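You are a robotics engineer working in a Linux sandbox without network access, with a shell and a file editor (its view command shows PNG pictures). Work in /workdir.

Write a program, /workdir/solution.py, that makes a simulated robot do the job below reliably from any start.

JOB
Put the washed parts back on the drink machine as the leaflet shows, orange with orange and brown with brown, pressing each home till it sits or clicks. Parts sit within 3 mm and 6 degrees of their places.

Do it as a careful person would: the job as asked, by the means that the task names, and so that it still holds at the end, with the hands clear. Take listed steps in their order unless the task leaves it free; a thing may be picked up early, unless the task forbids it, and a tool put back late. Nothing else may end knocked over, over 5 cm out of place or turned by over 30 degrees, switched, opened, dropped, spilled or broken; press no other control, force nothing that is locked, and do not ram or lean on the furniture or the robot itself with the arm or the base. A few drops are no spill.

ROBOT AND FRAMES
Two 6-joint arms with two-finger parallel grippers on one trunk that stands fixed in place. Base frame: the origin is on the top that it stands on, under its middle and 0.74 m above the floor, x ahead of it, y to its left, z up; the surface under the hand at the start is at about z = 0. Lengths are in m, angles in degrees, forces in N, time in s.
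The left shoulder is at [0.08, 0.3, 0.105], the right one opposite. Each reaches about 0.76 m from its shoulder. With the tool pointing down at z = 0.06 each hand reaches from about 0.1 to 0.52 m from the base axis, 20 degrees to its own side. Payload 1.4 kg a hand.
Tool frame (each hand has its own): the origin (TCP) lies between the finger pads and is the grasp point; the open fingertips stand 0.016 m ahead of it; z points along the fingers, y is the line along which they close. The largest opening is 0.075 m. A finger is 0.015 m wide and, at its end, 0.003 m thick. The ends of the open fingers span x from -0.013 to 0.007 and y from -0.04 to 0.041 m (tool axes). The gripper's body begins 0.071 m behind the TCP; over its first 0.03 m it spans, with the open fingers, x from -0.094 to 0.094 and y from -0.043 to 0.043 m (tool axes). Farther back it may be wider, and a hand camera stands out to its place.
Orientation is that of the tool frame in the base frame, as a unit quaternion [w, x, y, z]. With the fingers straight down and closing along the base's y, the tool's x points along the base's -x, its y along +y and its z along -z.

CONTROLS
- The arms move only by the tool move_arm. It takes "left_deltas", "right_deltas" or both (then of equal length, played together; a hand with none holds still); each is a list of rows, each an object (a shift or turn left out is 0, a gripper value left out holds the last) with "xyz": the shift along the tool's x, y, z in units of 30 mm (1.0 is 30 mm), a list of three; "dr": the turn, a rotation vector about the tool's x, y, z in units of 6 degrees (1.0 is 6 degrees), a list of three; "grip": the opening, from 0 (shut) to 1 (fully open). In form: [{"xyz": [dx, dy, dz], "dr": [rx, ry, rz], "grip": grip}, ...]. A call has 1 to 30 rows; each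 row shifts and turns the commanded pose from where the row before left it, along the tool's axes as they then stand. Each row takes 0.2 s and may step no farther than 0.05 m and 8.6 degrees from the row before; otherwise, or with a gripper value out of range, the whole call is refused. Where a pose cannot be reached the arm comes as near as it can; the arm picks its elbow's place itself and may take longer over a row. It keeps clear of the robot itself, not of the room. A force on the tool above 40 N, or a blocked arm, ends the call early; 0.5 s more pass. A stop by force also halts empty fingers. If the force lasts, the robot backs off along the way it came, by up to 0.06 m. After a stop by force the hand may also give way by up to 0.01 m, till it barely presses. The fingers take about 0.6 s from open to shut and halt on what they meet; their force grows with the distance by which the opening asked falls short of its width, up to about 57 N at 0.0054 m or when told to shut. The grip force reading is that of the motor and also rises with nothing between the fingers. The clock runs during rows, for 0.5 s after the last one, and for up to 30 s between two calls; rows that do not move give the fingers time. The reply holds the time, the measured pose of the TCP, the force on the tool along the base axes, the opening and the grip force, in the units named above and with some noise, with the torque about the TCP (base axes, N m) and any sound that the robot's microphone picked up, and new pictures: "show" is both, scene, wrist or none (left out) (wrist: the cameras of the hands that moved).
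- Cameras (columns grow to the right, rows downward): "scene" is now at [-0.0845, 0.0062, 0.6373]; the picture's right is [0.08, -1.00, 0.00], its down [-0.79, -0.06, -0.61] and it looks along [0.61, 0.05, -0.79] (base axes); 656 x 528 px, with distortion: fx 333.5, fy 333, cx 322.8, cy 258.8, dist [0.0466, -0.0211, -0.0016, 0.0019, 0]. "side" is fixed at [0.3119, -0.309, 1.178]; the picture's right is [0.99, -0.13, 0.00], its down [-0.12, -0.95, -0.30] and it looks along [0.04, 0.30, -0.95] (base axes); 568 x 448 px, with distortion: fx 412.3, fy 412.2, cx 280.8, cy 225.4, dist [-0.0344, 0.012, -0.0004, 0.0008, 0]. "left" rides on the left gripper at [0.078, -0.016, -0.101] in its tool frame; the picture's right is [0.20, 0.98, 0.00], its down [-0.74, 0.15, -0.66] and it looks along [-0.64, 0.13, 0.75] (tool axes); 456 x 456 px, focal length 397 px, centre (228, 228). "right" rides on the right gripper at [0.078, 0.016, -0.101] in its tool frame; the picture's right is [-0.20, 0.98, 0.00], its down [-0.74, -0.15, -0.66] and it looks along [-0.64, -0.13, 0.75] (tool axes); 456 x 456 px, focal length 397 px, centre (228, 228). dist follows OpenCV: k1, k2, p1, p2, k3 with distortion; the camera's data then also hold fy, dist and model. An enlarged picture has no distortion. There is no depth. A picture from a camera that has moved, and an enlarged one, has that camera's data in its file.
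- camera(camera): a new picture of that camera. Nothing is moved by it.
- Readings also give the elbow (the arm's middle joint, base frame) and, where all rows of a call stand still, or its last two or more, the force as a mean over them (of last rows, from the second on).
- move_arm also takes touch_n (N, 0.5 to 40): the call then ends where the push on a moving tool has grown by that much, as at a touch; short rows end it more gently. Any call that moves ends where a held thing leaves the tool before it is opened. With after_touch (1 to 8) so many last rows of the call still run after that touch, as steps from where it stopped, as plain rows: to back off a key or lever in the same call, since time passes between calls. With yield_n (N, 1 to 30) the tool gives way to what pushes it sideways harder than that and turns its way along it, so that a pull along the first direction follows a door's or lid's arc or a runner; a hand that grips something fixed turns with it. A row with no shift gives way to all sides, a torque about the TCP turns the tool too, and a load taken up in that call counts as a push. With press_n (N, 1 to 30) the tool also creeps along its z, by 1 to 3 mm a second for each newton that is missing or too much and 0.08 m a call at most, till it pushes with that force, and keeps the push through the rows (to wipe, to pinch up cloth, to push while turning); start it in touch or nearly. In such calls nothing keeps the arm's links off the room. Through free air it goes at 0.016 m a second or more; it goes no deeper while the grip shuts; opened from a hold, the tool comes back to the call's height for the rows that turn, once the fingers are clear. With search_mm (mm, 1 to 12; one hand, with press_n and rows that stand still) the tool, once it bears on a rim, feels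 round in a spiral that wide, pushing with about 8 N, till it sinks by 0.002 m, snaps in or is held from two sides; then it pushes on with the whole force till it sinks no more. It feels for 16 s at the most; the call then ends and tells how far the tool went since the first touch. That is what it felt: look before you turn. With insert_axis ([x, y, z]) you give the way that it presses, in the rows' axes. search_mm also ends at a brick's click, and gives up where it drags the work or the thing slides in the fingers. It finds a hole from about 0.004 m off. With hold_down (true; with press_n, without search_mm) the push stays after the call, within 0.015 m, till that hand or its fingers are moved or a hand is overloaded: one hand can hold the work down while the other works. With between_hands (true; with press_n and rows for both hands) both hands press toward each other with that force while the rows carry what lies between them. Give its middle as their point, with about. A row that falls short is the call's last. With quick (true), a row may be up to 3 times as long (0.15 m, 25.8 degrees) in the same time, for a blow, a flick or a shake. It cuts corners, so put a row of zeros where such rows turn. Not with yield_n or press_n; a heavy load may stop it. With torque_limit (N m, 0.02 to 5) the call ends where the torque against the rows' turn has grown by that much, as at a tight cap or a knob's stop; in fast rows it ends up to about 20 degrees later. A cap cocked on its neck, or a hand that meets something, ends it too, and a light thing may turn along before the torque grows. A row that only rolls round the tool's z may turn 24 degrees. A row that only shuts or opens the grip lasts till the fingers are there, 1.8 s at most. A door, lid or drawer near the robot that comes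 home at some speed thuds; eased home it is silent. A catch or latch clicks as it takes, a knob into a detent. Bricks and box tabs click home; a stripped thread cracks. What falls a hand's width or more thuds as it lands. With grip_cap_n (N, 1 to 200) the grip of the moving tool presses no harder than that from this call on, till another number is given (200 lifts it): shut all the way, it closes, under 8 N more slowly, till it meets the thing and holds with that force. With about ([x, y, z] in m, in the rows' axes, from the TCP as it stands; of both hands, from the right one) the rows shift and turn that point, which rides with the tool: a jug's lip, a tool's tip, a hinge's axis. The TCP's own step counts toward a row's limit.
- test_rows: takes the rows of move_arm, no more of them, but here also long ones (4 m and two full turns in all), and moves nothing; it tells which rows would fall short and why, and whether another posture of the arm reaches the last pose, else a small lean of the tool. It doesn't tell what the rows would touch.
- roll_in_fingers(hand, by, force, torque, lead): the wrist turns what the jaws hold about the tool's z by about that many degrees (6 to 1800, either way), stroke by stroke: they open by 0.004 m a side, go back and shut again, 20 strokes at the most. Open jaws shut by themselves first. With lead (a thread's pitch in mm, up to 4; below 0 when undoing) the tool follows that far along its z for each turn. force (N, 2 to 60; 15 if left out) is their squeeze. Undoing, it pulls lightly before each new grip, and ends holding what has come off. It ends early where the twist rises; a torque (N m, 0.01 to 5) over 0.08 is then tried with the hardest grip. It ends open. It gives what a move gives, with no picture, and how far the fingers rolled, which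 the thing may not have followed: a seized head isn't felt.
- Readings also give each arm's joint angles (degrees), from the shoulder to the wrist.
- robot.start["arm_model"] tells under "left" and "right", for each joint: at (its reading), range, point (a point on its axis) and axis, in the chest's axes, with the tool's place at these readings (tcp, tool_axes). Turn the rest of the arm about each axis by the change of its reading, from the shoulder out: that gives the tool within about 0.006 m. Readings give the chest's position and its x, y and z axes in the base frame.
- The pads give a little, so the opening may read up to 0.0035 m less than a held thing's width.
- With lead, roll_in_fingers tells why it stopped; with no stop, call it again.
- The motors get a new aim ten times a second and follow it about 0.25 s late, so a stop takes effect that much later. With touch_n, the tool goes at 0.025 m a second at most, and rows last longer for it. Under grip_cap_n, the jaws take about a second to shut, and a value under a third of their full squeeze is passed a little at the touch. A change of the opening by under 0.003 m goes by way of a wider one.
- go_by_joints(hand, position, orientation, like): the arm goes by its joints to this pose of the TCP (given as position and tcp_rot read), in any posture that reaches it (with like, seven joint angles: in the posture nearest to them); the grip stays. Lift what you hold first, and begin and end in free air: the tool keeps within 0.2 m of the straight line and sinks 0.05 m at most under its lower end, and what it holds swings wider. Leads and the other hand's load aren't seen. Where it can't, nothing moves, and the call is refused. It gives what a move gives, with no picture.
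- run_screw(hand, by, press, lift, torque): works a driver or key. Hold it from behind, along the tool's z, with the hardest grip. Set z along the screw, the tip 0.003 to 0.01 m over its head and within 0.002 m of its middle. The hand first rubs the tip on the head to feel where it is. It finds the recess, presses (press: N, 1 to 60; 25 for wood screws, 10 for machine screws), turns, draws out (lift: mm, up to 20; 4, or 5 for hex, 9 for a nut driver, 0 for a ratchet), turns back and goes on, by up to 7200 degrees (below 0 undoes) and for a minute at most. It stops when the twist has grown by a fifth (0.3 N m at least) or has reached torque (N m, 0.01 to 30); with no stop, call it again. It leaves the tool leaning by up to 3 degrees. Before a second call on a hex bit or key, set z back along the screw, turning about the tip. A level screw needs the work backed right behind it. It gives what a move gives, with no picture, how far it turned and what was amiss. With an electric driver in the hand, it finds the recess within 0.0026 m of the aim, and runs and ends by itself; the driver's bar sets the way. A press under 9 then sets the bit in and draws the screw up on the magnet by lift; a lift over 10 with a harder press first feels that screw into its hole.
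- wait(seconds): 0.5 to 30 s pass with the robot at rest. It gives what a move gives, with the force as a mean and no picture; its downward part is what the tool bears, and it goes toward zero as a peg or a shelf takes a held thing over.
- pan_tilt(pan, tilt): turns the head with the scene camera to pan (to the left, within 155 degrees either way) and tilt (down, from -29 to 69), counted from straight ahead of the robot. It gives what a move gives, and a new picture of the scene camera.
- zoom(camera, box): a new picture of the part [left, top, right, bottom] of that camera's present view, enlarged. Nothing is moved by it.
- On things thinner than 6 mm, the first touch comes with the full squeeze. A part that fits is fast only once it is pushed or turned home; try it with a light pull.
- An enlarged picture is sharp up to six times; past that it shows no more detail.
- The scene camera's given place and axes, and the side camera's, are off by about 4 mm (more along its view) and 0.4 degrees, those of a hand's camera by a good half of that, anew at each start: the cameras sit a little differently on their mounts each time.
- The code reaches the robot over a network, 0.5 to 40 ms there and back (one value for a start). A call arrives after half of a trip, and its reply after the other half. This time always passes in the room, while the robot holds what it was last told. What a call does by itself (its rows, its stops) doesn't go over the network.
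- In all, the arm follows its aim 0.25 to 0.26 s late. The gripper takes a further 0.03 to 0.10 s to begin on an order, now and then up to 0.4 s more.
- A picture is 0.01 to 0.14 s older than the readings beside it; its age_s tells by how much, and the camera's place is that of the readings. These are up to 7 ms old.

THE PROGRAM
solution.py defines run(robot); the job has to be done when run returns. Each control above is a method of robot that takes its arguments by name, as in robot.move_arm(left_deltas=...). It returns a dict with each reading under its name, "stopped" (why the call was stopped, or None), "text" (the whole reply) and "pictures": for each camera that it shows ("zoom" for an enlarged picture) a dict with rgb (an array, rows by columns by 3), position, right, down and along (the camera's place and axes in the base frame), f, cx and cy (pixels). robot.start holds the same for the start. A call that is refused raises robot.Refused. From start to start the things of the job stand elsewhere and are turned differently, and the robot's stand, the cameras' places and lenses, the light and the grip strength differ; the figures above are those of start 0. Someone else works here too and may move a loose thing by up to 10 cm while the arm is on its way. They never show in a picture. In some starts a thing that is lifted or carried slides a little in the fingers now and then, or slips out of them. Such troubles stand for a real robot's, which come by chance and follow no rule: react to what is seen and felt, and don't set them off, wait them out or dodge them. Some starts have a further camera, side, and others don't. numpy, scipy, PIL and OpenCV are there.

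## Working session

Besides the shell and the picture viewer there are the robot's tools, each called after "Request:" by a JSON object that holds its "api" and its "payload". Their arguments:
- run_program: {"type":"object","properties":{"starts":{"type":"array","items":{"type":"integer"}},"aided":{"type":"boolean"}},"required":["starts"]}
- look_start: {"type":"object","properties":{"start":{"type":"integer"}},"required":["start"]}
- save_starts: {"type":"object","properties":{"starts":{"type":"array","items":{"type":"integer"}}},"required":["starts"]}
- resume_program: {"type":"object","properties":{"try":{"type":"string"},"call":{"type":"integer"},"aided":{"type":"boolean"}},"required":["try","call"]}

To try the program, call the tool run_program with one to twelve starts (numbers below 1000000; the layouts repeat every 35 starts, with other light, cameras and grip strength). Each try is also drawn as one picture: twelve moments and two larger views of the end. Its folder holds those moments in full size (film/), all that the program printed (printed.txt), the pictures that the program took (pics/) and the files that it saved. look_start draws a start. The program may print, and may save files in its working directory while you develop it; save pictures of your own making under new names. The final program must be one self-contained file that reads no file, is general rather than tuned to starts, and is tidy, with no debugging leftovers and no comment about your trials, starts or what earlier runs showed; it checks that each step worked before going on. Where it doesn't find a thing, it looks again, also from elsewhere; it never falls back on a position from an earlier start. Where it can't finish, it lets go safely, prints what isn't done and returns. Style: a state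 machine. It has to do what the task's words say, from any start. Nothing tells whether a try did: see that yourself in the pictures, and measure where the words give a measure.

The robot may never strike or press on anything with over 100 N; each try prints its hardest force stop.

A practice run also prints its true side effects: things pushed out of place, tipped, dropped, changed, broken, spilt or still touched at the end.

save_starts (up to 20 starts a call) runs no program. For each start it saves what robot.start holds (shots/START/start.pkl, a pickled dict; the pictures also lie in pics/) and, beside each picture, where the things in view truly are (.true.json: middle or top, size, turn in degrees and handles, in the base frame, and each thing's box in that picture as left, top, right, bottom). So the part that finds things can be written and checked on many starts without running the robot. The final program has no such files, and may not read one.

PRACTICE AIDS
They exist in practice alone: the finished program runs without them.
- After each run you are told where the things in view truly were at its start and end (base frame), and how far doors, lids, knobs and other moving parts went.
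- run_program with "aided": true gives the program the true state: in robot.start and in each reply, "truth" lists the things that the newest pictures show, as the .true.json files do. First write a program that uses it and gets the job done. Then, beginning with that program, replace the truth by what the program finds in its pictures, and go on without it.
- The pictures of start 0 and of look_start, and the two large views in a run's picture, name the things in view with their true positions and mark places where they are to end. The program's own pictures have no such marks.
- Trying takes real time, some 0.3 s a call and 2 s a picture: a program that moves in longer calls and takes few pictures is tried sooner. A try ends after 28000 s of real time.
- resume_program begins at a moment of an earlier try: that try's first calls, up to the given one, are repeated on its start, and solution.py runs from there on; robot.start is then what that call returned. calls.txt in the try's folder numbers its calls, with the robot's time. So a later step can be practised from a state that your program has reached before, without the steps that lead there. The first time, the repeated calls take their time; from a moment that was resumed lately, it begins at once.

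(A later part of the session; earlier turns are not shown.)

```bash
cd /workdir && ls && wc -l src/* && cat src/10_geometry* src/35_parts*
```

```text
build.py
dev
lg
lr
mont.py
old
pics
runs
shots
solution.py
src
start0
  136 src/10_geometry.py
  177 src/20_solids.py
  154 src/30_shapes.py
  113 src/35_parts.py
  238 src/40_vision.py
  129 src/50_kinematics.py
  233 src/60_arm.py
  117 src/70_planning.py
  177 src/80_bench.py
   92 src/85_grasps.py
  324 src/90_job.py
 1890 total
from dataclasses import dataclass, replace
from itertools import product

import cv2
import numpy as np
from scipy.linalg import block_diag
from scipy.ndimage import maximum_filter
from scipy.sparse.csgraph import dijkstra
from scipy.spatial import ConvexHull
from scipy.spatial.transform import Rotation

MM = 0.001
DEG = np.pi / 180


# --------------------------------------------------------------------------
# Rigid motions
# --------------------------------------------------------------------------

def turn(vector):
    """Rotation matrix of a rotation vector."""
    return cv2.Rodrigues(np.asarray(vector, float).reshape(3, 1))[0]


def turn_vector(matrix):
    return Rotation.from_matrix(matrix).as_rotvec()


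def pose(matrix=None, position=(0, 0, 0)):
    result = np.eye(4)
    if matrix is not None:
        result[:3, :3] = matrix
    result[:3, 3] = position
    return result


def shift(x=0.0, y=0.0, z=0.0):
    """A translation, given in mm."""
    return pose(None, np.array([x, y, z]) * MM)


def spin(x=0.0, y=0.0, z=0.0):
    """A rotation, given as a vector in degrees."""
    return pose(turn(np.array([x, y, z]) * DEG))


def tilt(point, x=0.0, y=0.0):
    """A rotation about a point, given in mm."""
    return shift(*point) @ spin(x, y) @ inverse(shift(*point))


def hand_at(x, y, z, yaw=0.0, pitch=0.0):
    """A pose of the hand, with the fingers pointing down and by the pitch forward."""
    return shift(x, y, z) @ spin(z=yaw) @ spin(y=180 - pitch)


def inverse(frame):
    return pose(frame[:3, :3].T, -frame[:3, :3].T @ frame[:3, 3])


def carry(frame, points):
    return np.asarray(points) @ frame[:3, :3].T + frame[:3, 3]


def carry_each(frames, points):
    return points @ np.swapaxes(frames[..., :3, :3], -1, -2) + frames[..., None, :3, 3]


def motion(twist):
    return pose(turn(twist[3:]), twist[:3])


def difference(a, b):
    """The shift and turn that take pose a to pose b, in a's axes."""
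    between = inverse(a) @ b
    return np.r_[between[:3, 3], turn_vector(between[:3, :3])]


def blend(a, b, share):
    return a @ motion(difference(a, b) * share)


def heading(frame):
    return np.arctan2(frame[1, 0], frame[0, 0]) / DEG


def lean(frame):
    return np.arccos(np.clip(frame[2, 2], -1, 1)) / DEG


def unit(vectors):
    return vectors / np.maximum(np.linalg.norm(vectors, axis=-1, keepdims=True), 1e-12)


def spread(x, y, z, roll, pitch, yaw):
    """The covariance of a pose, from its standard deviations in mm and degrees."""
    return np.diag(np.array([x * MM, y * MM, z * MM, roll * DEG, pitch * DEG, yaw * DEG]) ** 2)


def adjoint(frames):
    """Takes a small motion in a frame's own axes to the same motion in its parent's."""
    result = np.zeros((*frames.shape[:-2], 6, 6))
    result[..., :3, :3] = result[..., 3:, 3:] = frames[..., :3, :3]
    result[..., :3, 3:] = np.cross(frames[..., :3, 3:], frames[..., :3, :3], axis=-2)
    return result


def seen_from(frame, covariance):
    """The covariance of a pose, for another pose that is fixed to it."""
    back = adjoint(inverse(frame))
    return back @ covariance @ back.T


class Frame:
    """A pose relative to a parent frame."""

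    def __init__(self, local=None, parent=None):
        self.local = np.eye(4) if local is None else local
        self.parent = parent

    @property
    def world(self):
        return self.local if self.parent is None else self.parent.world @ self.local

    def put(self, world):
        self.local = world if self.parent is None else inverse(self.parent.world) @ world

    def attach(self, parent):
        world = self.world
        self.parent = parent
        self.put(world)

    def rides_on(self, other):
        return self is other or (self.parent is not None and self.parent.rides_on(other))




# --------------------------------------------------------------------------
# The parts: where each lies, where it belongs, and how it is held
# --------------------------------------------------------------------------

PAD = shift(-3, 0, 7)
TIPS = np.array([(6, 0, 16), (-8, 0, 16), (-31, 0, -13)]) * MM
WIDEST = 75.0
DOWN, AHEAD = np.array([0.0, 0.0, -1.0]), np.array([1.0, 0.0, 0.0])


def holds(xs, lows, pitches, ys=(0,), yaws=(0,), rolls=(0,)):
    """Poses of the hand on a part: the pads at x and y, the fingertips as low as given, the hand leaning."""
    result = []
    for x, y, low, yaw, pitch, roll in product(xs, ys, lows, yaws, pitches, rolls):
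        hand = hand_at(0, 0, 0, yaw, pitch)
        hand[:3, 3] = np.array([x, y, low]) * MM - [*carry(hand, PAD[:3, 3])[:2], carry(hand, TIPS)[:, 2].min()]
        result.append(spin(x=roll) @ hand)
    return np.array(result)


def corners(xs, y):
    return [(x, s * y, 0) for x in xs for s in SIDES]


@dataclass
class Gate:
    """Where a part meets an opening on its way home."""
    place: np.ndarray           # the part's pose there, from its home
    leads: list                 # the points of it (mm) that have to find the opening
    loose: str = "xy"           # the axes along which it is wiggled to find it


@dataclass
class Kind:
    """What is known of a sort of part (mm, degrees, N)."""
    name: str
    shape: callable
    stand: tuple                # its usual place on the left mat; the right one is a mirror image
    home: tuple                 # its place on the machine, likewise, and its turn there
    width: float                # between the fingers
    grips: np.ndarray           # poses of the hand that hold it
    gates: list
    sides: tuple = SIDES        # the mats that have one
    seat: str = None            # the part that it goes on, if not the machine itself
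    turns: int = 1              # in how many turns about the upright it looks the same
    spare: float = 16           # how much wider than it the fingers open
    weight: float = 0.3
    force: float = 15           # that presses it home
    clicks: bool = False
    level: bool = False         # whether it goes in from the front, not from above
    rest: np.ndarray = None     # its pose, from its home, where it is let go
    shoves: np.ndarray = None   # poses of the shut hand that push it on from there
    play: tuple = (0,)          # how it can lean where it stands
    stands: bool = True         # whether it stands safely on the table by itself

    def __post_init__(self):
        self.way = AHEAD if self.level else DOWN
        self.rest = np.eye(4) if self.rest is None else self.rest
        self.opening = min(self.width + self.spare, WIDEST)
        self.alike = np.array([spin(z=360 * i / self.turns) for i in range(self.turns)])
        self.leans = np.array([spin(x=angle) for angle in self.play])

    def before(self, distance, gate=0):
        """Its pose so far before a gate."""
        return shift(*-distance * self.way) @ self.gates[gate].place


ROUND = 24
NOSE_UP = tilt((-43.6, 0, 0), y=-10)
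KINDS = [
    Kind("pan", pan_shape, (140, -8, 8), (-11.2, 0, 8, 0), 2.4,
         holds([-46.3], [4.5], range(0, 41, 10), range(-60, 61, 20), (90, -90)),
         [Gate(shift(-107, 0, 3), corners([47.5], 95), "")],
         sides=(LEFT,), turns=2, spare=14, force=6, level=True, rest=shift(-45),
         shoves=holds([-57], [3], (40, 45, 50), (-20, 0, 20), range(-45, 46, 15), (-15, 0, 15))),
    Kind("grille", grille_shape, (140, 22, 8), (-11.2, 0, 18.2, 0), 2.8, holds((-33, -20, 0, 20), [7], range(0, 51, 5)),
         [Gate(shift(2.5, 0, 7.2) @ NOSE_UP, corners([-43.6], 91), "y")],
         sides=(RIGHT,), seat="pan", turns=2, spare=12, force=3, rest=shift(-4) @ NOSE_UP),
    Kind("nozzle", nozzle_shape, (-140, 57, 9), (0, 50, 104.2, 0), 26.6, holds([0], [22.5], range(0, 46, 5)),
         [Gate(shift(z=20.6), [(0, 0, 0)])], turns=ROUND, force=20, clicks=True),
    Kind("funnel", funnel_shape, (-140, -10, 9), (0, 50, 129, 0), 53.8, holds([0], [22], range(0, 46, 5)),
         [Gate(shift(z=7), [(0, 0, 0)])], seat="nozzle", turns=ROUND),
    Kind("trap", trap_shape, (-135, -93, 8), (0, 50, 160.5, 0), 53.8, holds([0], [6], range(0, 46, 5)),
         [Gate(shift(z=5), corners(both(16), 16))], seat="funnel", turns=ROUND),
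    Kind("canister", canister_shape, (0, 0, 8), (86.3, 50, 172.2, 0), 56, holds([10], (45, 58), range(10, 61, 5)),
         [Gate(shift(z=6.3), corners((-40, 70), 28))], spare=19, weight=2, clicks=True),
    Kind("auger", auger_shape, (0, -73, 23), (77, 50, 195.5, 0), 14.8,
         holds((-20, -5, 10), [-5], range(10, 51, 10), rolls=(-15, 0, 15)), [Gate(shift(-137), [(75, 0, 0)], "yz")],
         seat="canister", spare=14, force=6, clicks=True, level=True, rest=shift(-70),
         shoves=holds([-84], [-5], (50, 60, 70), yaws=(-30, -15, 0, 15, 30))),
    Kind("chute", chute_shape, (-138, 130, 8), (16.4, 50, 178.9, 0), 40.8, holds((-15, -7), (14, 26), range(-25, 61, 5)),
         [Gate(shift(z=38.3), corners([-5], 19), "y"), Gate(shift(z=9.4), [(14.8, 0, 29)], "x")],
         seat="canister", clicks=True),
    Kind("lid", lid_shape, (5, 97, 8), (101, 50, 247.2, 0), 13, holds((-14, 0), (10, 13), range(0, 56, 5)),
         [Gate(shift(z=5), corners(both(50), 24))], seat="canister", turns=2, clicks=True),
    Kind("panel", panel_shape, (25, -113, 8), (-38.2, 0, 125.4, -90), 5,
         holds((-85, -75, 30, 60, 85), [40], range(0, 61, 10)), [Gate(shift(z=34.6), [(-100, 0, 0), (100, 0, 0)])],
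         sides=(RIGHT,), spare=10, weight=0.6, force=6, play=(0, -6, 6), stands=False),
]


class Part(Body):
    def __init__(self, kind, side, mat):
        mirror = np.array([1, side, 1])
        super().__init__(kind.name, kind.shape(side), shift(*kind.stand * mirror), mat)
        self.kind, self.side = kind, side
        self.doubt = spread(2, 2, 0.05, 0.02, 0.02, 3)
        self.taken = None       # its pose in the hand, as last made sure of
        self.clear = 1.0        # how well it was then seen
        self.home = shift(*kind.home[:3] * mirror) @ spin(z=kind.home[3])
        self.title = f"{NAMES[side]} {kind.name}" if len(kind.sides) > 1 else kind.name
```

```bash
cd /workdir && cat src/60_arm*
```

```text
# --------------------------------------------------------------------------
# An arm: where it truly is, and how to bring it to a pose despite its friction
# --------------------------------------------------------------------------

FRICTION = np.array([0.65, 0.6, 0.8, 0.9, 1.0, 0.7]) * DEG
STIFFNESS = np.array([80.0, 80.0, 80.0, 10.0, 10.0, 10.0])


class Trouble(Exception):
    """A step did not work."""


class Offsets:
    """How far the true joint angles lie from the readings: a Gaussian process fed by the hand's pictures."""

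    MEMORY = 80
    FLAWS = np.sqrt([np.diag(spread(*[mm] * 3, *[degrees] * 3))
                     for mm, degrees in [(5.5, 0.55), *[(1, 0.3)] * 5, (2, 0.2)]])

    def __init__(self, chain):
        self.chain = chain
        self.places, self.values, self.noises = np.zeros((0, 6)), np.zeros((0, 6)), np.zeros((0, 6, 6))
        self.solve()

    def causes(self, q):
        """The offsets that come of a typical flaw in each link, each joint's zero and each joint's play."""
        frames = self.chain.links(q)
        screws = self.chain.screws(frames)
        links = [np.broadcast_to(self.chain.base, frames[0].shape), *frames[:5], frames[6]]
        flaws = np.concatenate([adjoint(link) * size for link, size in zip(links, self.FLAWS)], -1)
        weight = carry_each(frames[5], np.array([[0, 0, 0.07]]))[..., 0, :, None]
        sinking = -(screws[..., :3, :] + np.cross(screws[..., 3:, :], weight, axis=-2))[..., 2:, :]
        zeros = np.broadcast_to(np.eye(6) * DEG, screws.shape)
        return np.concatenate([np.linalg.solve(screws, flaws), 1.2 * zeros, np.tanh(sinking / 0.008) * zeros], -1)

    def kernel(self, q, ages):
        """What is left beyond those causes is alike for postures that are near in place and time."""
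        far = ((q[..., None, :] - self.places) ** 2).sum(-1) / DEG ** 2 / 2
        apart = abs(ages - np.arange(len(self.places), 0, -1))
        return (0.05 * np.exp(-far / 50 ** 2) + 0.015 * np.exp(-far / 12 ** 2 - apart / 5)) * DEG ** 2

    def learn(self, q, value, noise):
        self.places, self.values, self.noises = (
            np.concatenate([old, [new]])[-self.MEMORY:]
            for old, new in ((self.places, q), (self.values, value), (self.noises, noise)))
        self.solve()

    def solve(self):
        causes = self.causes(self.places)
        self.known = causes.reshape(-1, causes.shape[-1])
        among = self.kernel(self.places, np.arange(len(self.places), 0, -1)[:, None])
        among = self.known @ self.known.T + np.kron(among, np.eye(6)) + block_diag(np.zeros((0, 0)), *self.noises)
        self.inverse = np.linalg.inv(among)
        self.weights = self.inverse @ self.values.ravel()

    def at(self, q):
        offsets = self.causes(q) @ (self.weights @ self.known) + self.kernel(q, 1) @ self.weights.reshape(-1, 6)
        return np.clip(offsets, -12 * DEG, 12 * DEG)

    def doubt(self, q):
        causes = self.causes(q)
        tie = causes @ self.known.T + np.kron(self.kernel(q, 0), np.eye(6))
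        return causes @ causes.T + 0.065 * DEG ** 2 * np.eye(6) - tie @ self.inverse @ tie.T


class Arm:
    def __init__(self, robot, side):
        self.robot, self.side, self.name = robot, side, NAMES[side]
        self.chain = Chain(robot.start, self.name, side)
        self.offsets = Offsets(self.chain)
        self.hand = Body("hand", None)
        self.eye = Frame(None, self.hand)
        self.fingers = [Body("finger", finger_shape(s), parent=self.hand) for s in SIDES]
        self.limbs = {link: Body("arm", Shape(post(45, spheres[[0, -1], 2] / MM + [-40, 40], (spheres[-1, 0] / MM, 0, 0))))
                      for link, spheres in LINK_BEADS.items()}
        self.held, self.view, self.trim, self.clicked = None, None, np.zeros(6), False
        self.note(robot.start)
        self.command, self.adrift = self.chain.tool(self.read), True
        self.eye.local = inverse(self.command) @ camera_pose(robot.start["pictures"][self.name])
        self.hand.shape = hand_shape(self.eye.local)

    @property
    def bodies(self):
        return [self.hand, *self.fingers, *self.limbs.values()]

    def ghost(self, q):
        """The arm's bodies as they would stand at other angles."""
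        frames = self.chain.links(q)
        return [Body("hand", self.hand.shape, frames[-1]),
                *(Body("finger", finger.shape, frames[-1] @ finger.local) for finger in self.fingers),
                *(Body("arm", limb.shape, frames[link]) for link, limb in self.limbs.items())]

    def note(self, reply):
        """Take in new readings; the position is read more finely than the angles."""
        self.reply = reply
        q = np.array(reply[self.name + "_joint angles"])[JOINTS] * DEG
        rest = carry(inverse(self.chain.tool(q)), reply[self.name + "_position"])
        self.read = q + np.linalg.pinv(self.chain.jacobian(q)[:3]) @ rest
        self.width = reply[self.name + "_width"] / MM
        for s, finger in zip(SIDES, self.fingers):
            finger.local = shift(y=s * self.width / 2)
        self.reckon()

    def reckon(self):
        self.q = self.read + self.offsets.at(self.read)
        frames = self.chain.links(self.q)
        self.hand.local = frames[-1]
        for link, limb in self.limbs.items():
            limb.local = frames[link]

    def doubt(self):
        jacobian = self.chain.jacobian(self.q)
        return jacobian @ self.offsets.doubt(self.read) @ jacobian.T

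    def learn(self, covariance):
        """The hand has been put where a picture shows it."""
        back = np.linalg.inv(self.chain.jacobian(self.q))
        noise = back @ (3 * covariance + spread(0.15, 0.15, 0.15, 0.05, 0.05, 0.05)) @ back.T
        self.offsets.learn(self.read, self.chain.joints(self.hand.local) - self.read, noise)
        self.reckon()

    def reading(self, q):
        """What the joints read when they truly stand at q."""
        return q - self.offsets.at(q - self.offsets.at(q))

    def line(self, goal, start=None):
        """True joint angles along the straight way of the hand to a pose."""
        start = self.hand.world if start is None else start
        return self.chain.joints(np.array([blend(start, goal, share) for share in np.linspace(0, 1, 9)]))

    def paced(self, path, pace):
        """Readings along a path of true angles, a row apart, each led by the friction that it meets."""
        if np.isnan(path).any():
            raise Trouble("the pose is out of reach")
        fine = np.vstack([np.linspace(a, b, int(abs(b - a).max() / DEG) + 2)[1:] for a, b in zip(path, path[1:])])
        fine = self.reading(np.vstack([path[:1], fine]))
        tools = self.chain.tool(fine)
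        steps = np.array([difference(a, b) for a, b in zip(tools, tools[1:])])
        cost = np.maximum(np.linalg.norm(steps[:, :3], axis=1) / MM, np.linalg.norm(steps[:, 3:], axis=1) / DEG * 5)
        spent = np.r_[0, np.cumsum(cost + 1e-9)]
        marks = np.linspace(0, spent[-1], int(spent[-1] / pace) + 2)
        rows = np.array([np.interp(marks, spent, joint) for joint in fine.T]).T
        ahead = rows[np.minimum(np.arange(1, len(rows)) + 1, len(rows) - 1)] - rows[np.maximum(np.arange(len(rows) - 1) - 2, 0)]
        return list(rows[1:] + FRICTION * np.tanh(ahead / (0.2 * DEG)))

    def send(self, readings, opening=None):
        """Command a row for each set of readings."""
        rows, readings = [], np.array(readings)
        if self.held is not None:
            weight, middle = -self.held.kind.weight * DOWN, carry(self.held.local, self.held.shape.middle)
            readings = readings + [self.yielding(q, weight, middle) for q in readings]
        for tool in self.chain.tool(readings):
            step = difference(self.command, tool)
            count = int(max(np.linalg.norm(step[:3]) / (48 * MM), np.linalg.norm(step[3:]) / (8.4 * DEG))) + 1
            for left in range(count, 0, -1):
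                step = difference(self.command, tool) / left
                self.command = self.command @ motion(step)
                rows.append({"xyz": (step[:3] / (30 * MM)).tolist(), "dr": (step[3:] / (6 * DEG)).tolist()})
        if opening is not None:
            rows[0]["grip"] = min(opening / WIDEST, 1.0)
        for first in range(0, len(rows), 30):
            self.call(rows[first:first + 30])

    def call(self, rows):
        reply = self.robot.move_arm(**{self.name + "_deltas": rows})
        self.note(reply)
        self.clicked |= any(sound in str(reply.get("heard")) for sound in ("snap", "pop", "click"))
        if reply["stopped"] or "out of reach" in reply["text"]:
            self.command, self.adrift = self.chain.tool(self.read), True
            raise Trouble(reply["stopped"] or "the pose is out of reach")

    def anchor(self):
        """Rows add to a command that a stop leaves unknown; a move by joints sets it outright."""
        tool = self.chain.tool(self.read)
        x, y, z, w = Rotation.from_matrix(tool[:3, :3]).as_quat().tolist()
        self.note(self.robot.go_by_joints(hand=self.name, position=tool[:3, 3].tolist(), orientation=[w, x, y, z],
                                          like=self.reply[self.name + "_joint angles"]))
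        self.command, self.adrift = tool, False

    def travel(self, path, pace=30, opening=None):
        if self.adrift:
            self.anchor()
        self.trim = self.trim * np.exp(-np.linalg.norm(path[-1] - self.q) / 0.5)
        rows = self.paced(path, pace)
        self.send(np.array([*rows, rows[-1], rows[-1], self.reading(path[-1])]) + self.trim, opening)

    def glide(self, goal, pace=12):
        self.travel(self.line(goal), pace)

    def approach(self, goal, way, points, within=0.8):
        """Come to a pose along a way, over and over, till points of the hand lie on their lines within so many mm."""
        q, back = self.reading(self.chain.joints(np.array([goal, pose(None, -6 * MM * way) @ goal])))
        side = np.where(q >= back, 1, -1)
        lead, back = 1.2 * FRICTION * side, back - 0.4 * DEG * side
        for gain in (0.9, 0.7, 0.5, 0.5):
            self.send(np.array([*[back - lead] * 3, (back + q) / 2 + lead, *[q + lead] * 3, q]) + self.trim)
            self.trim = np.clip(self.trim + gain * (q - self.read), -1.5 * DEG, 1.5 * DEG)
            miss = (carry(self.hand.world, points) - carry(goal, points)) / MM
            if np.linalg.norm(np.cross(miss, way), axis=1).max() < within and abs(miss @ way).max() < 3 * within:
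                return

    def yielding(self, q, force, point):
        """How far the command has to lead the joints for a force (N, world axes) at a point of the hand."""
        force = self.chain.tool(q)[:3, :3].T @ force
        return self.chain.jacobian(q).T @ np.r_[force, np.cross(point, force)] / STIFFNESS

    def feel(self, goal, way, across, point, force=3):
        """Go straight to a pose just past a touch and, if that holds the hand back, wiggle along some axes."""
        path = self.line(goal)
        rows, q = self.paced(path, 4), self.reading(path[-1])
        self.send(np.array([*rows, rows[-1]]) + self.trim)
        if len(across) and (carry(goal, point) - carry(self.hand.world, point)) @ way > 2.5 * MM:
            swings = [min(i / 8, (23 - i) / 8, 1) * np.array([np.sin(i * np.pi / 4), np.cos(i * np.pi / 4)])
                      for i in range(1, 24)]
            rows = [rows[-1] + self.yielding(q, force * swing[:len(across)] @ across, point) for swing in swings]
            self.send(np.array([*rows, q]) + self.trim)

    def push(self, goal, way, point, force, pace=4):
        """Go straight to a pose, bear on it with a force along a way, and ease off."""
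        path = self.line(goal)
        rows, q = self.paced(path, pace), self.reading(path[-1])
        rows += [q + self.yielding(q, force * share * way, point) for share in (0.2, 0.4, 0.6, 0.8, 1, 1, 1, 0.5)]
        self.send(np.array([*rows, q]) + self.trim)
        self.send([self.read + self.trim] * 2)

    def grip(self, opening):
        self.call([{"grip": min(opening / WIDEST, 1.0)}, {}])

    def picture(self):
        self.view = View(self.robot.camera(camera=self.name)["pictures"][self.name], self.eye)
        return self.view
```

```bash
cd /workdir && cat src/90_job*
```

```text
# --------------------------------------------------------------------------
# The job, as a state machine: each state does one step and names the next
# --------------------------------------------------------------------------

def aside(side):
    return hand_at(150, 470 * side, 190, 50 * side, 15)


def drawn_back(hand):
    return shift(z=15) @ hand @ shift(z=-20)


class Job:
    def __init__(self, robot):
        self.robot, self.bench = robot, Bench(robot)
        self.todo = list(self.bench.parts)
        self.arm = self.grasp = self.origin = None
        self.gate = self.misses = self.troubles = self.searches = 0

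    def run(self, state=None):
        state = state or self.survey
        while state:
            try:
                state = state()
            except (Trouble, self.robot.Refused) as trouble:
                state = self.after(trouble)

    def after(self, trouble):
        self.troubles += 1
        return self.recover if self.troubles < 4 else self.put_back if self.troubles < 6 else None

    @property
    def part(self):
        return self.todo[0]

    @property
    def kind(self):
        return self.part.kind

    @property
    def other(self):
        return self.bench.arms[-self.arm.side]

    @property
    def home(self):
        return self.bench.machine.world @ self.part.home

    @property
    def way(self):
        return self.bench.machine.world[:3, :3] @ self.kind.way

    @property
    def leads(self):
        return np.array(self.kind.gates[self.gate].leads) * MM

    def before(self, distance):
        return self.kind.before(distance, self.gate)

    def carrying(self, station):
        """The hand's pose that brings the part to a pose relative to its home."""
        return self.home @ station @ inverse(self.part.local)

    def off(self, station):
        """How far (mm) the part's leading points are from those of a pose: short of it, and beside the way."""
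        miss = (carry(self.home @ station, self.leads) - carry(self.part.world, self.leads)) / MM
        return (miss @ self.way).max(), np.linalg.norm(np.cross(miss, self.way), axis=1).max()

    def holding(self):
        return self.arm.width > 0.6 and abs(self.arm.width - self.kind.width) < 4

    def go(self, arm, goal, opening=None):
        room = Room(arm, self.bench.obstacles(arm), arm.width if opening is None else opening, arm.held)
        arm.travel(room.route(arm.chain.joints(goal)), opening=opening)

    def withdraw(self, arm):
        """Draw an empty hand back, till its fingers are free to open and shut."""
        steps = np.array(list(product((0, 15, 30, 50), (0, 20, 40, 65), (0, 20), (0, 8))))
        goals = [shift(-back, 0, up) @ arm.hand.world @ shift(z=-out) @ spin(y=-pitch) for up, out, back, pitch in steps]
        lines = np.array([arm.line(goal) for goal in goals])
        now, shut, wide = (Room(arm, self.bench.obstacles(arm), opening) for opening in (arm.width, 0, WIDEST))
        able = np.flatnonzero(now.leeway(lines).min(1) > min(now.leeway(arm.q) - 0.5, 2))
        lines = lines[able]
        along = now.gaps(lines[:, [1, 2, 4, 6]]).min(1) / MM
        clear = np.minimum(shut.gaps(lines[:, -1]), wide.gaps(lines[:, -1]) + 5 * MM) / MM
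        merit = 4 * np.minimum(along, 4) + np.minimum(clear, 15) - np.linalg.norm(steps[able], axis=1) / 15
        arm.travel(lines[merit.argmax()], 14)

    def post_watcher(self, *workings):
        """Bring the other hand to where it sees the part go in, clear of the working arm at some poses."""
        arm, (x, y, z) = self.other, carry(self.part.home @ self.kind.before(0), self.part.shape.middle) / MM
        posts, costs = [], []
        for back, out, high, yaw, pitch in product(range(-130, 0, 30), range(110, 240, 30), range(160, 330, 25),
                                                   (-14, 0, 14), (-7, 0, 7)):
            ahead, across = x - back, y - out * arm.side
            aim = np.arctan2([across, z - high], [ahead, np.hypot(ahead, across) + 128]) / DEG
            posts.append(hand_at(back, out * arm.side, high, aim[0] + yaw, aim[1] + 60 + pitch))
            costs.append(abs(high - z - 75) / 40 + abs(abs(aim[0]) - 65) / 12 + abs(out - 150) / 60
                         + abs(yaw) / 14 + abs(pitch) / 7)
        posts, costs = self.bench.machine.world @ np.array(posts), np.array(costs)
        ghosts = [body for working in workings for body in self.arm.ghost(self.arm.chain.joints(working))]
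        room = Room(arm, self.bench.standing() + ghosts, 0)
        q = arm.chain.joints(posts)
        good = np.argsort(costs + np.maximum(12 - room.leeway(q), 0))[:250]
        costs = costs[good] + np.maximum(12 - room.leeway(q[good]), 0) + np.maximum(28 - room.gaps(q[good]) / MM, 0) / 2
        self.go(arm, posts[good[np.nanargmin(costs)]], 0)
        self.bench.look(arm)

    def look(self):
        return self.bench.look(self.arm, self.part, self.other)

    def let_go(self, arm):
        part, arm.held = arm.held, None
        part.attach(self.bench.machine)
        arm.grip(self.kind.opening)
        self.withdraw(arm)

    def survey(self):
        bench = self.bench
        for side, arm in bench.arms.items():
            up = shift(-40, 0, 60) @ arm.hand.world @ spin(y=-12)
            arm.travel(np.vstack([arm.line(up), arm.chain.joints(aside(side))]), 40)
        bench.survey()
        for part in bench.missing(self.todo):
            bench.search(part)
        for side, arm in bench.arms.items():
            bench.find_fingers(arm)
            for place in (bench.machine.world @ hand_at(-40, 190 * side, 190, -10 * side, 20),
                          bench.mats[side].world @ hand_at(-110, 0, 150, 0, 10)):
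                self.go(arm, place)
                bench.look(arm)
        return self.plan

    def plan(self):
        if not self.todo:
            return self.finish
        self.grasp = Planner(self.bench, self.part).grasp()
        self.arm, self.gate, self.misses = self.grasp.arm, 0, 0
        return self.pick

    def pick(self):
        arm, other, part, grasp = self.arm, self.other, self.part, self.grasp
        grip = grasp.lean @ grasp.grip
        rise = shift(z=(part.shape.high[2] - carry(grip, TIPS)[:, 2].min()) / MM + 18)
        near = Room(arm, other.bodies, self.kind.opening).gaps(arm.chain.joints(rise @ part.world @ grip))
        if other.held is None and near < 25 * MM:
            self.go(other, aside(other.side))
        self.go(arm, rise @ part.world @ grip, self.kind.opening)
        self.bench.look(arm, part)
        if self.bench.sight(part) < 0.3 or (not self.searches and self.bench.missing(self.todo)):
            return self.search
        arm.glide(part.world @ grip)
        arm.grip(0)
        if not self.holding():
            raise Trouble("the fingers did not close on it")
        if other.held is part:
            self.let_go(other)
        self.origin = part.world
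        part.put(part.world @ grasp.lean)
        part.doubt = part.doubt + seen_from(inverse(grip), spread(0.1, 1.5, 0.1, 0.01, 0.01, 2))
        self.bench.look(arm, part)
        part.attach(arm.hand)
        arm.held, arm.clicked, part.taken, part.clear = part, False, part.local, 1.0
        room = Room(arm, [], 0)
        lift = next((mm for mm in (35, 25) if room.leeway(arm.chain.joints(shift(z=mm) @ arm.hand.world)) > 2), 15)
        arm.glide(shift(z=lift) @ arm.hand.world)
        self.bench.look(arm, part)
        return self.carry if grasp.spot is None else self.set_down

    def search(self):
        self.searches += 1
        if self.searches > 4:
            raise Trouble("it was not found")
        lost = {self.part, *self.bench.missing(self.todo)}
        for side, arm in self.bench.arms.items():
            if arm.held is None:
                self.go(arm, aside(side))
        for part in lost:
            self.bench.search(part)
        return self.plan

    def set_down(self):
        arm, part = self.arm, self.part
        goal = self.grasp.spot @ inverse(part.local)
        self.go(self.other, aside(self.other.side))
        self.go(arm, shift(z=15) @ goal)
        self.bench.look(arm, part)
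        arm.push(self.grasp.spot @ inverse(part.local), DOWN, carry(part.local, part.shape.middle), 3)
        self.bench.look(arm, part)
        part.doubt = spread(2, 2, 1, 0.5, 0.5, 2)
        if self.kind.stands:
            self.let_go(arm)
            part.put(shift(*part.world[:2, 3] / MM, self.grasp.spot[2, 3] / MM) @ spin(z=heading(part.world)))
            part.doubt = lying(2, 2)
        else:
            part.attach(self.bench.machine)
        return self.plan

    def carry(self):
        arm, part, kind = self.arm, self.part, self.kind
        strains = Planner(self.bench, part).placing(arm.side, kind.alike @ inverse(part.local))
        turned = inverse(kind.alike[strains.argmin()])
        part.local, part.taken, self.gate = part.local @ turned, part.taken @ turned, 0
        if arm.side != part.side:
            self.go(self.other, aside(self.other.side))
            self.go(arm, self.carrying(self.before(15)))
        self.post_watcher(self.carrying(self.before(10)), self.carrying(kind.rest))
        self.go(arm, self.carrying(self.before(15)))
        self.look()
        return self.align

    def align(self):
        for _ in range(3):
            self.arm.approach(self.carrying(self.before(3)), self.way, carry(self.part.local, self.leads))
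            self.look()
            if self.off(self.before(3))[1] < 1.3:
                break
        return self.enter

    def enter(self):
        across = self.bench.machine.world[:3, ["xyz".index(axis) for axis in self.kind.gates[self.gate].loose]].T
        self.arm.feel(self.carrying(self.before(-6)), self.way, across, carry(self.part.local, self.leads).mean(0))
        self.look()
        if self.off(self.before(0))[0] > -1.5:
            self.misses += 1
            if self.misses > 4:
                raise Trouble("it does not go in")
            return self.align
        if self.gate + 1 == len(self.kind.gates):
            return self.press
        self.gate += 1
        self.arm.glide(self.carrying(self.before(6)), 4)
        return self.align

    def press(self):
        kind, point = self.kind, carry(self.part.local, self.leads).mean(0)
        for force in (kind.force, 1.5 * kind.force):
            self.arm.push(self.carrying(kind.rest), self.way, point, force)
            if self.arm.clicked and kind.shoves is None:
                return self.release
            self.look()
            if self.off(kind.rest)[0] < (1.5 if kind.shoves is None else 8):
                if not kind.clicks or kind.shoves is not None:
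                    return self.release
        raise Trouble("it does not go all the way in")

    def release(self):
        self.let_go(self.arm)
        if self.kind.shoves is None:
            self.part.local = self.part.home
        self.part.doubt = spread(2, 2, 2, 2, 2, 2)
        self.look()
        return self.check if self.kind.shoves is None else self.shove

    def shove(self):
        arm, part, kind = self.arm, self.part, self.kind
        room = Room(arm, self.bench.obstacles(arm, part), 0)
        back = shift(*-10 * kind.way)
        strains = room.strain(part.world @ back @ kind.shoves) + room.strain(self.home @ kind.shoves)
        if not np.isfinite(strains.min()):
            raise Trouble("no finger reaches it")
        hand = kind.shoves[strains.argmin()]
        ends = arm.chain.joints(np.array([part.world @ back @ hand, self.home @ hand]))
        if Room(arm, self.other.bodies, 0).gaps(ends).min() < 12 * MM:
            self.post_watcher(*arm.chain.tool(ends))
        self.go(arm, drawn_back(part.world @ back @ hand), 0)
        self.look()
        arm.approach(part.world @ back @ hand, self.way, TIPS[:1], 1.5)
        arm.push(self.home @ shift(*3 * kind.way) @ hand, self.way, TIPS[1], 15, pace=6)
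        arm.glide(self.home @ shift(*-20 * kind.way) @ hand)
        part.local, part.doubt = part.home, spread(4, 2, 2, 2, 2, 2)
        self.withdraw(arm)
        self.look()
        return self.check

    def check(self):
        part = self.todo.pop(0)
        self.bench.inspect(part)
        miss = difference(part.home, part.local)
        astray = motion(miss * [1, 1, 0, 0, 0, part.kind.turns != ROUND])
        for other in self.todo:
            if other.kind.seat == part.name and (other.side == part.side or len(part.kind.sides) == 1):
                other.home = part.home @ astray @ inverse(part.home) @ other.home
        self.troubles = self.searches = 0
        for other in self.bench.parts:
            if other.name == part.kind.seat and other.kind.shoves is not None:
                self.todo.insert(0, other)
                return self.shove
        return self.plan

    def recover(self):
        arm = self.arm
        if arm.held is not None and self.holding():
            self.bench.look(arm, self.part)
            short, beside = self.off(self.before(0))
            if beside < 5 and short < 10:
                return self.press if short < -1.5 else self.align
            return self.carry if self.grasp.spot is None else self.set_down
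        if arm.held is not None:
            self.let_go(arm)
        else:
            arm.grip(self.kind.opening)
            self.withdraw(arm)
        return self.search

    def put_back(self):
        """Lay what is still held where it came from."""
        for arm in self.bench.arms.values():
            if arm.held is not None:
                goal = self.origin @ inverse(arm.held.local)
                self.go(arm, shift(z=25) @ goal)
                self.bench.look(arm, arm.held)
                arm.glide(goal, 4)
                self.let_go(arm)
        return self.finish

    def finish(self):
        for side, arm in self.bench.arms.items():
            self.go(arm, aside(side))


def run(robot):
    Job(robot).run()
```

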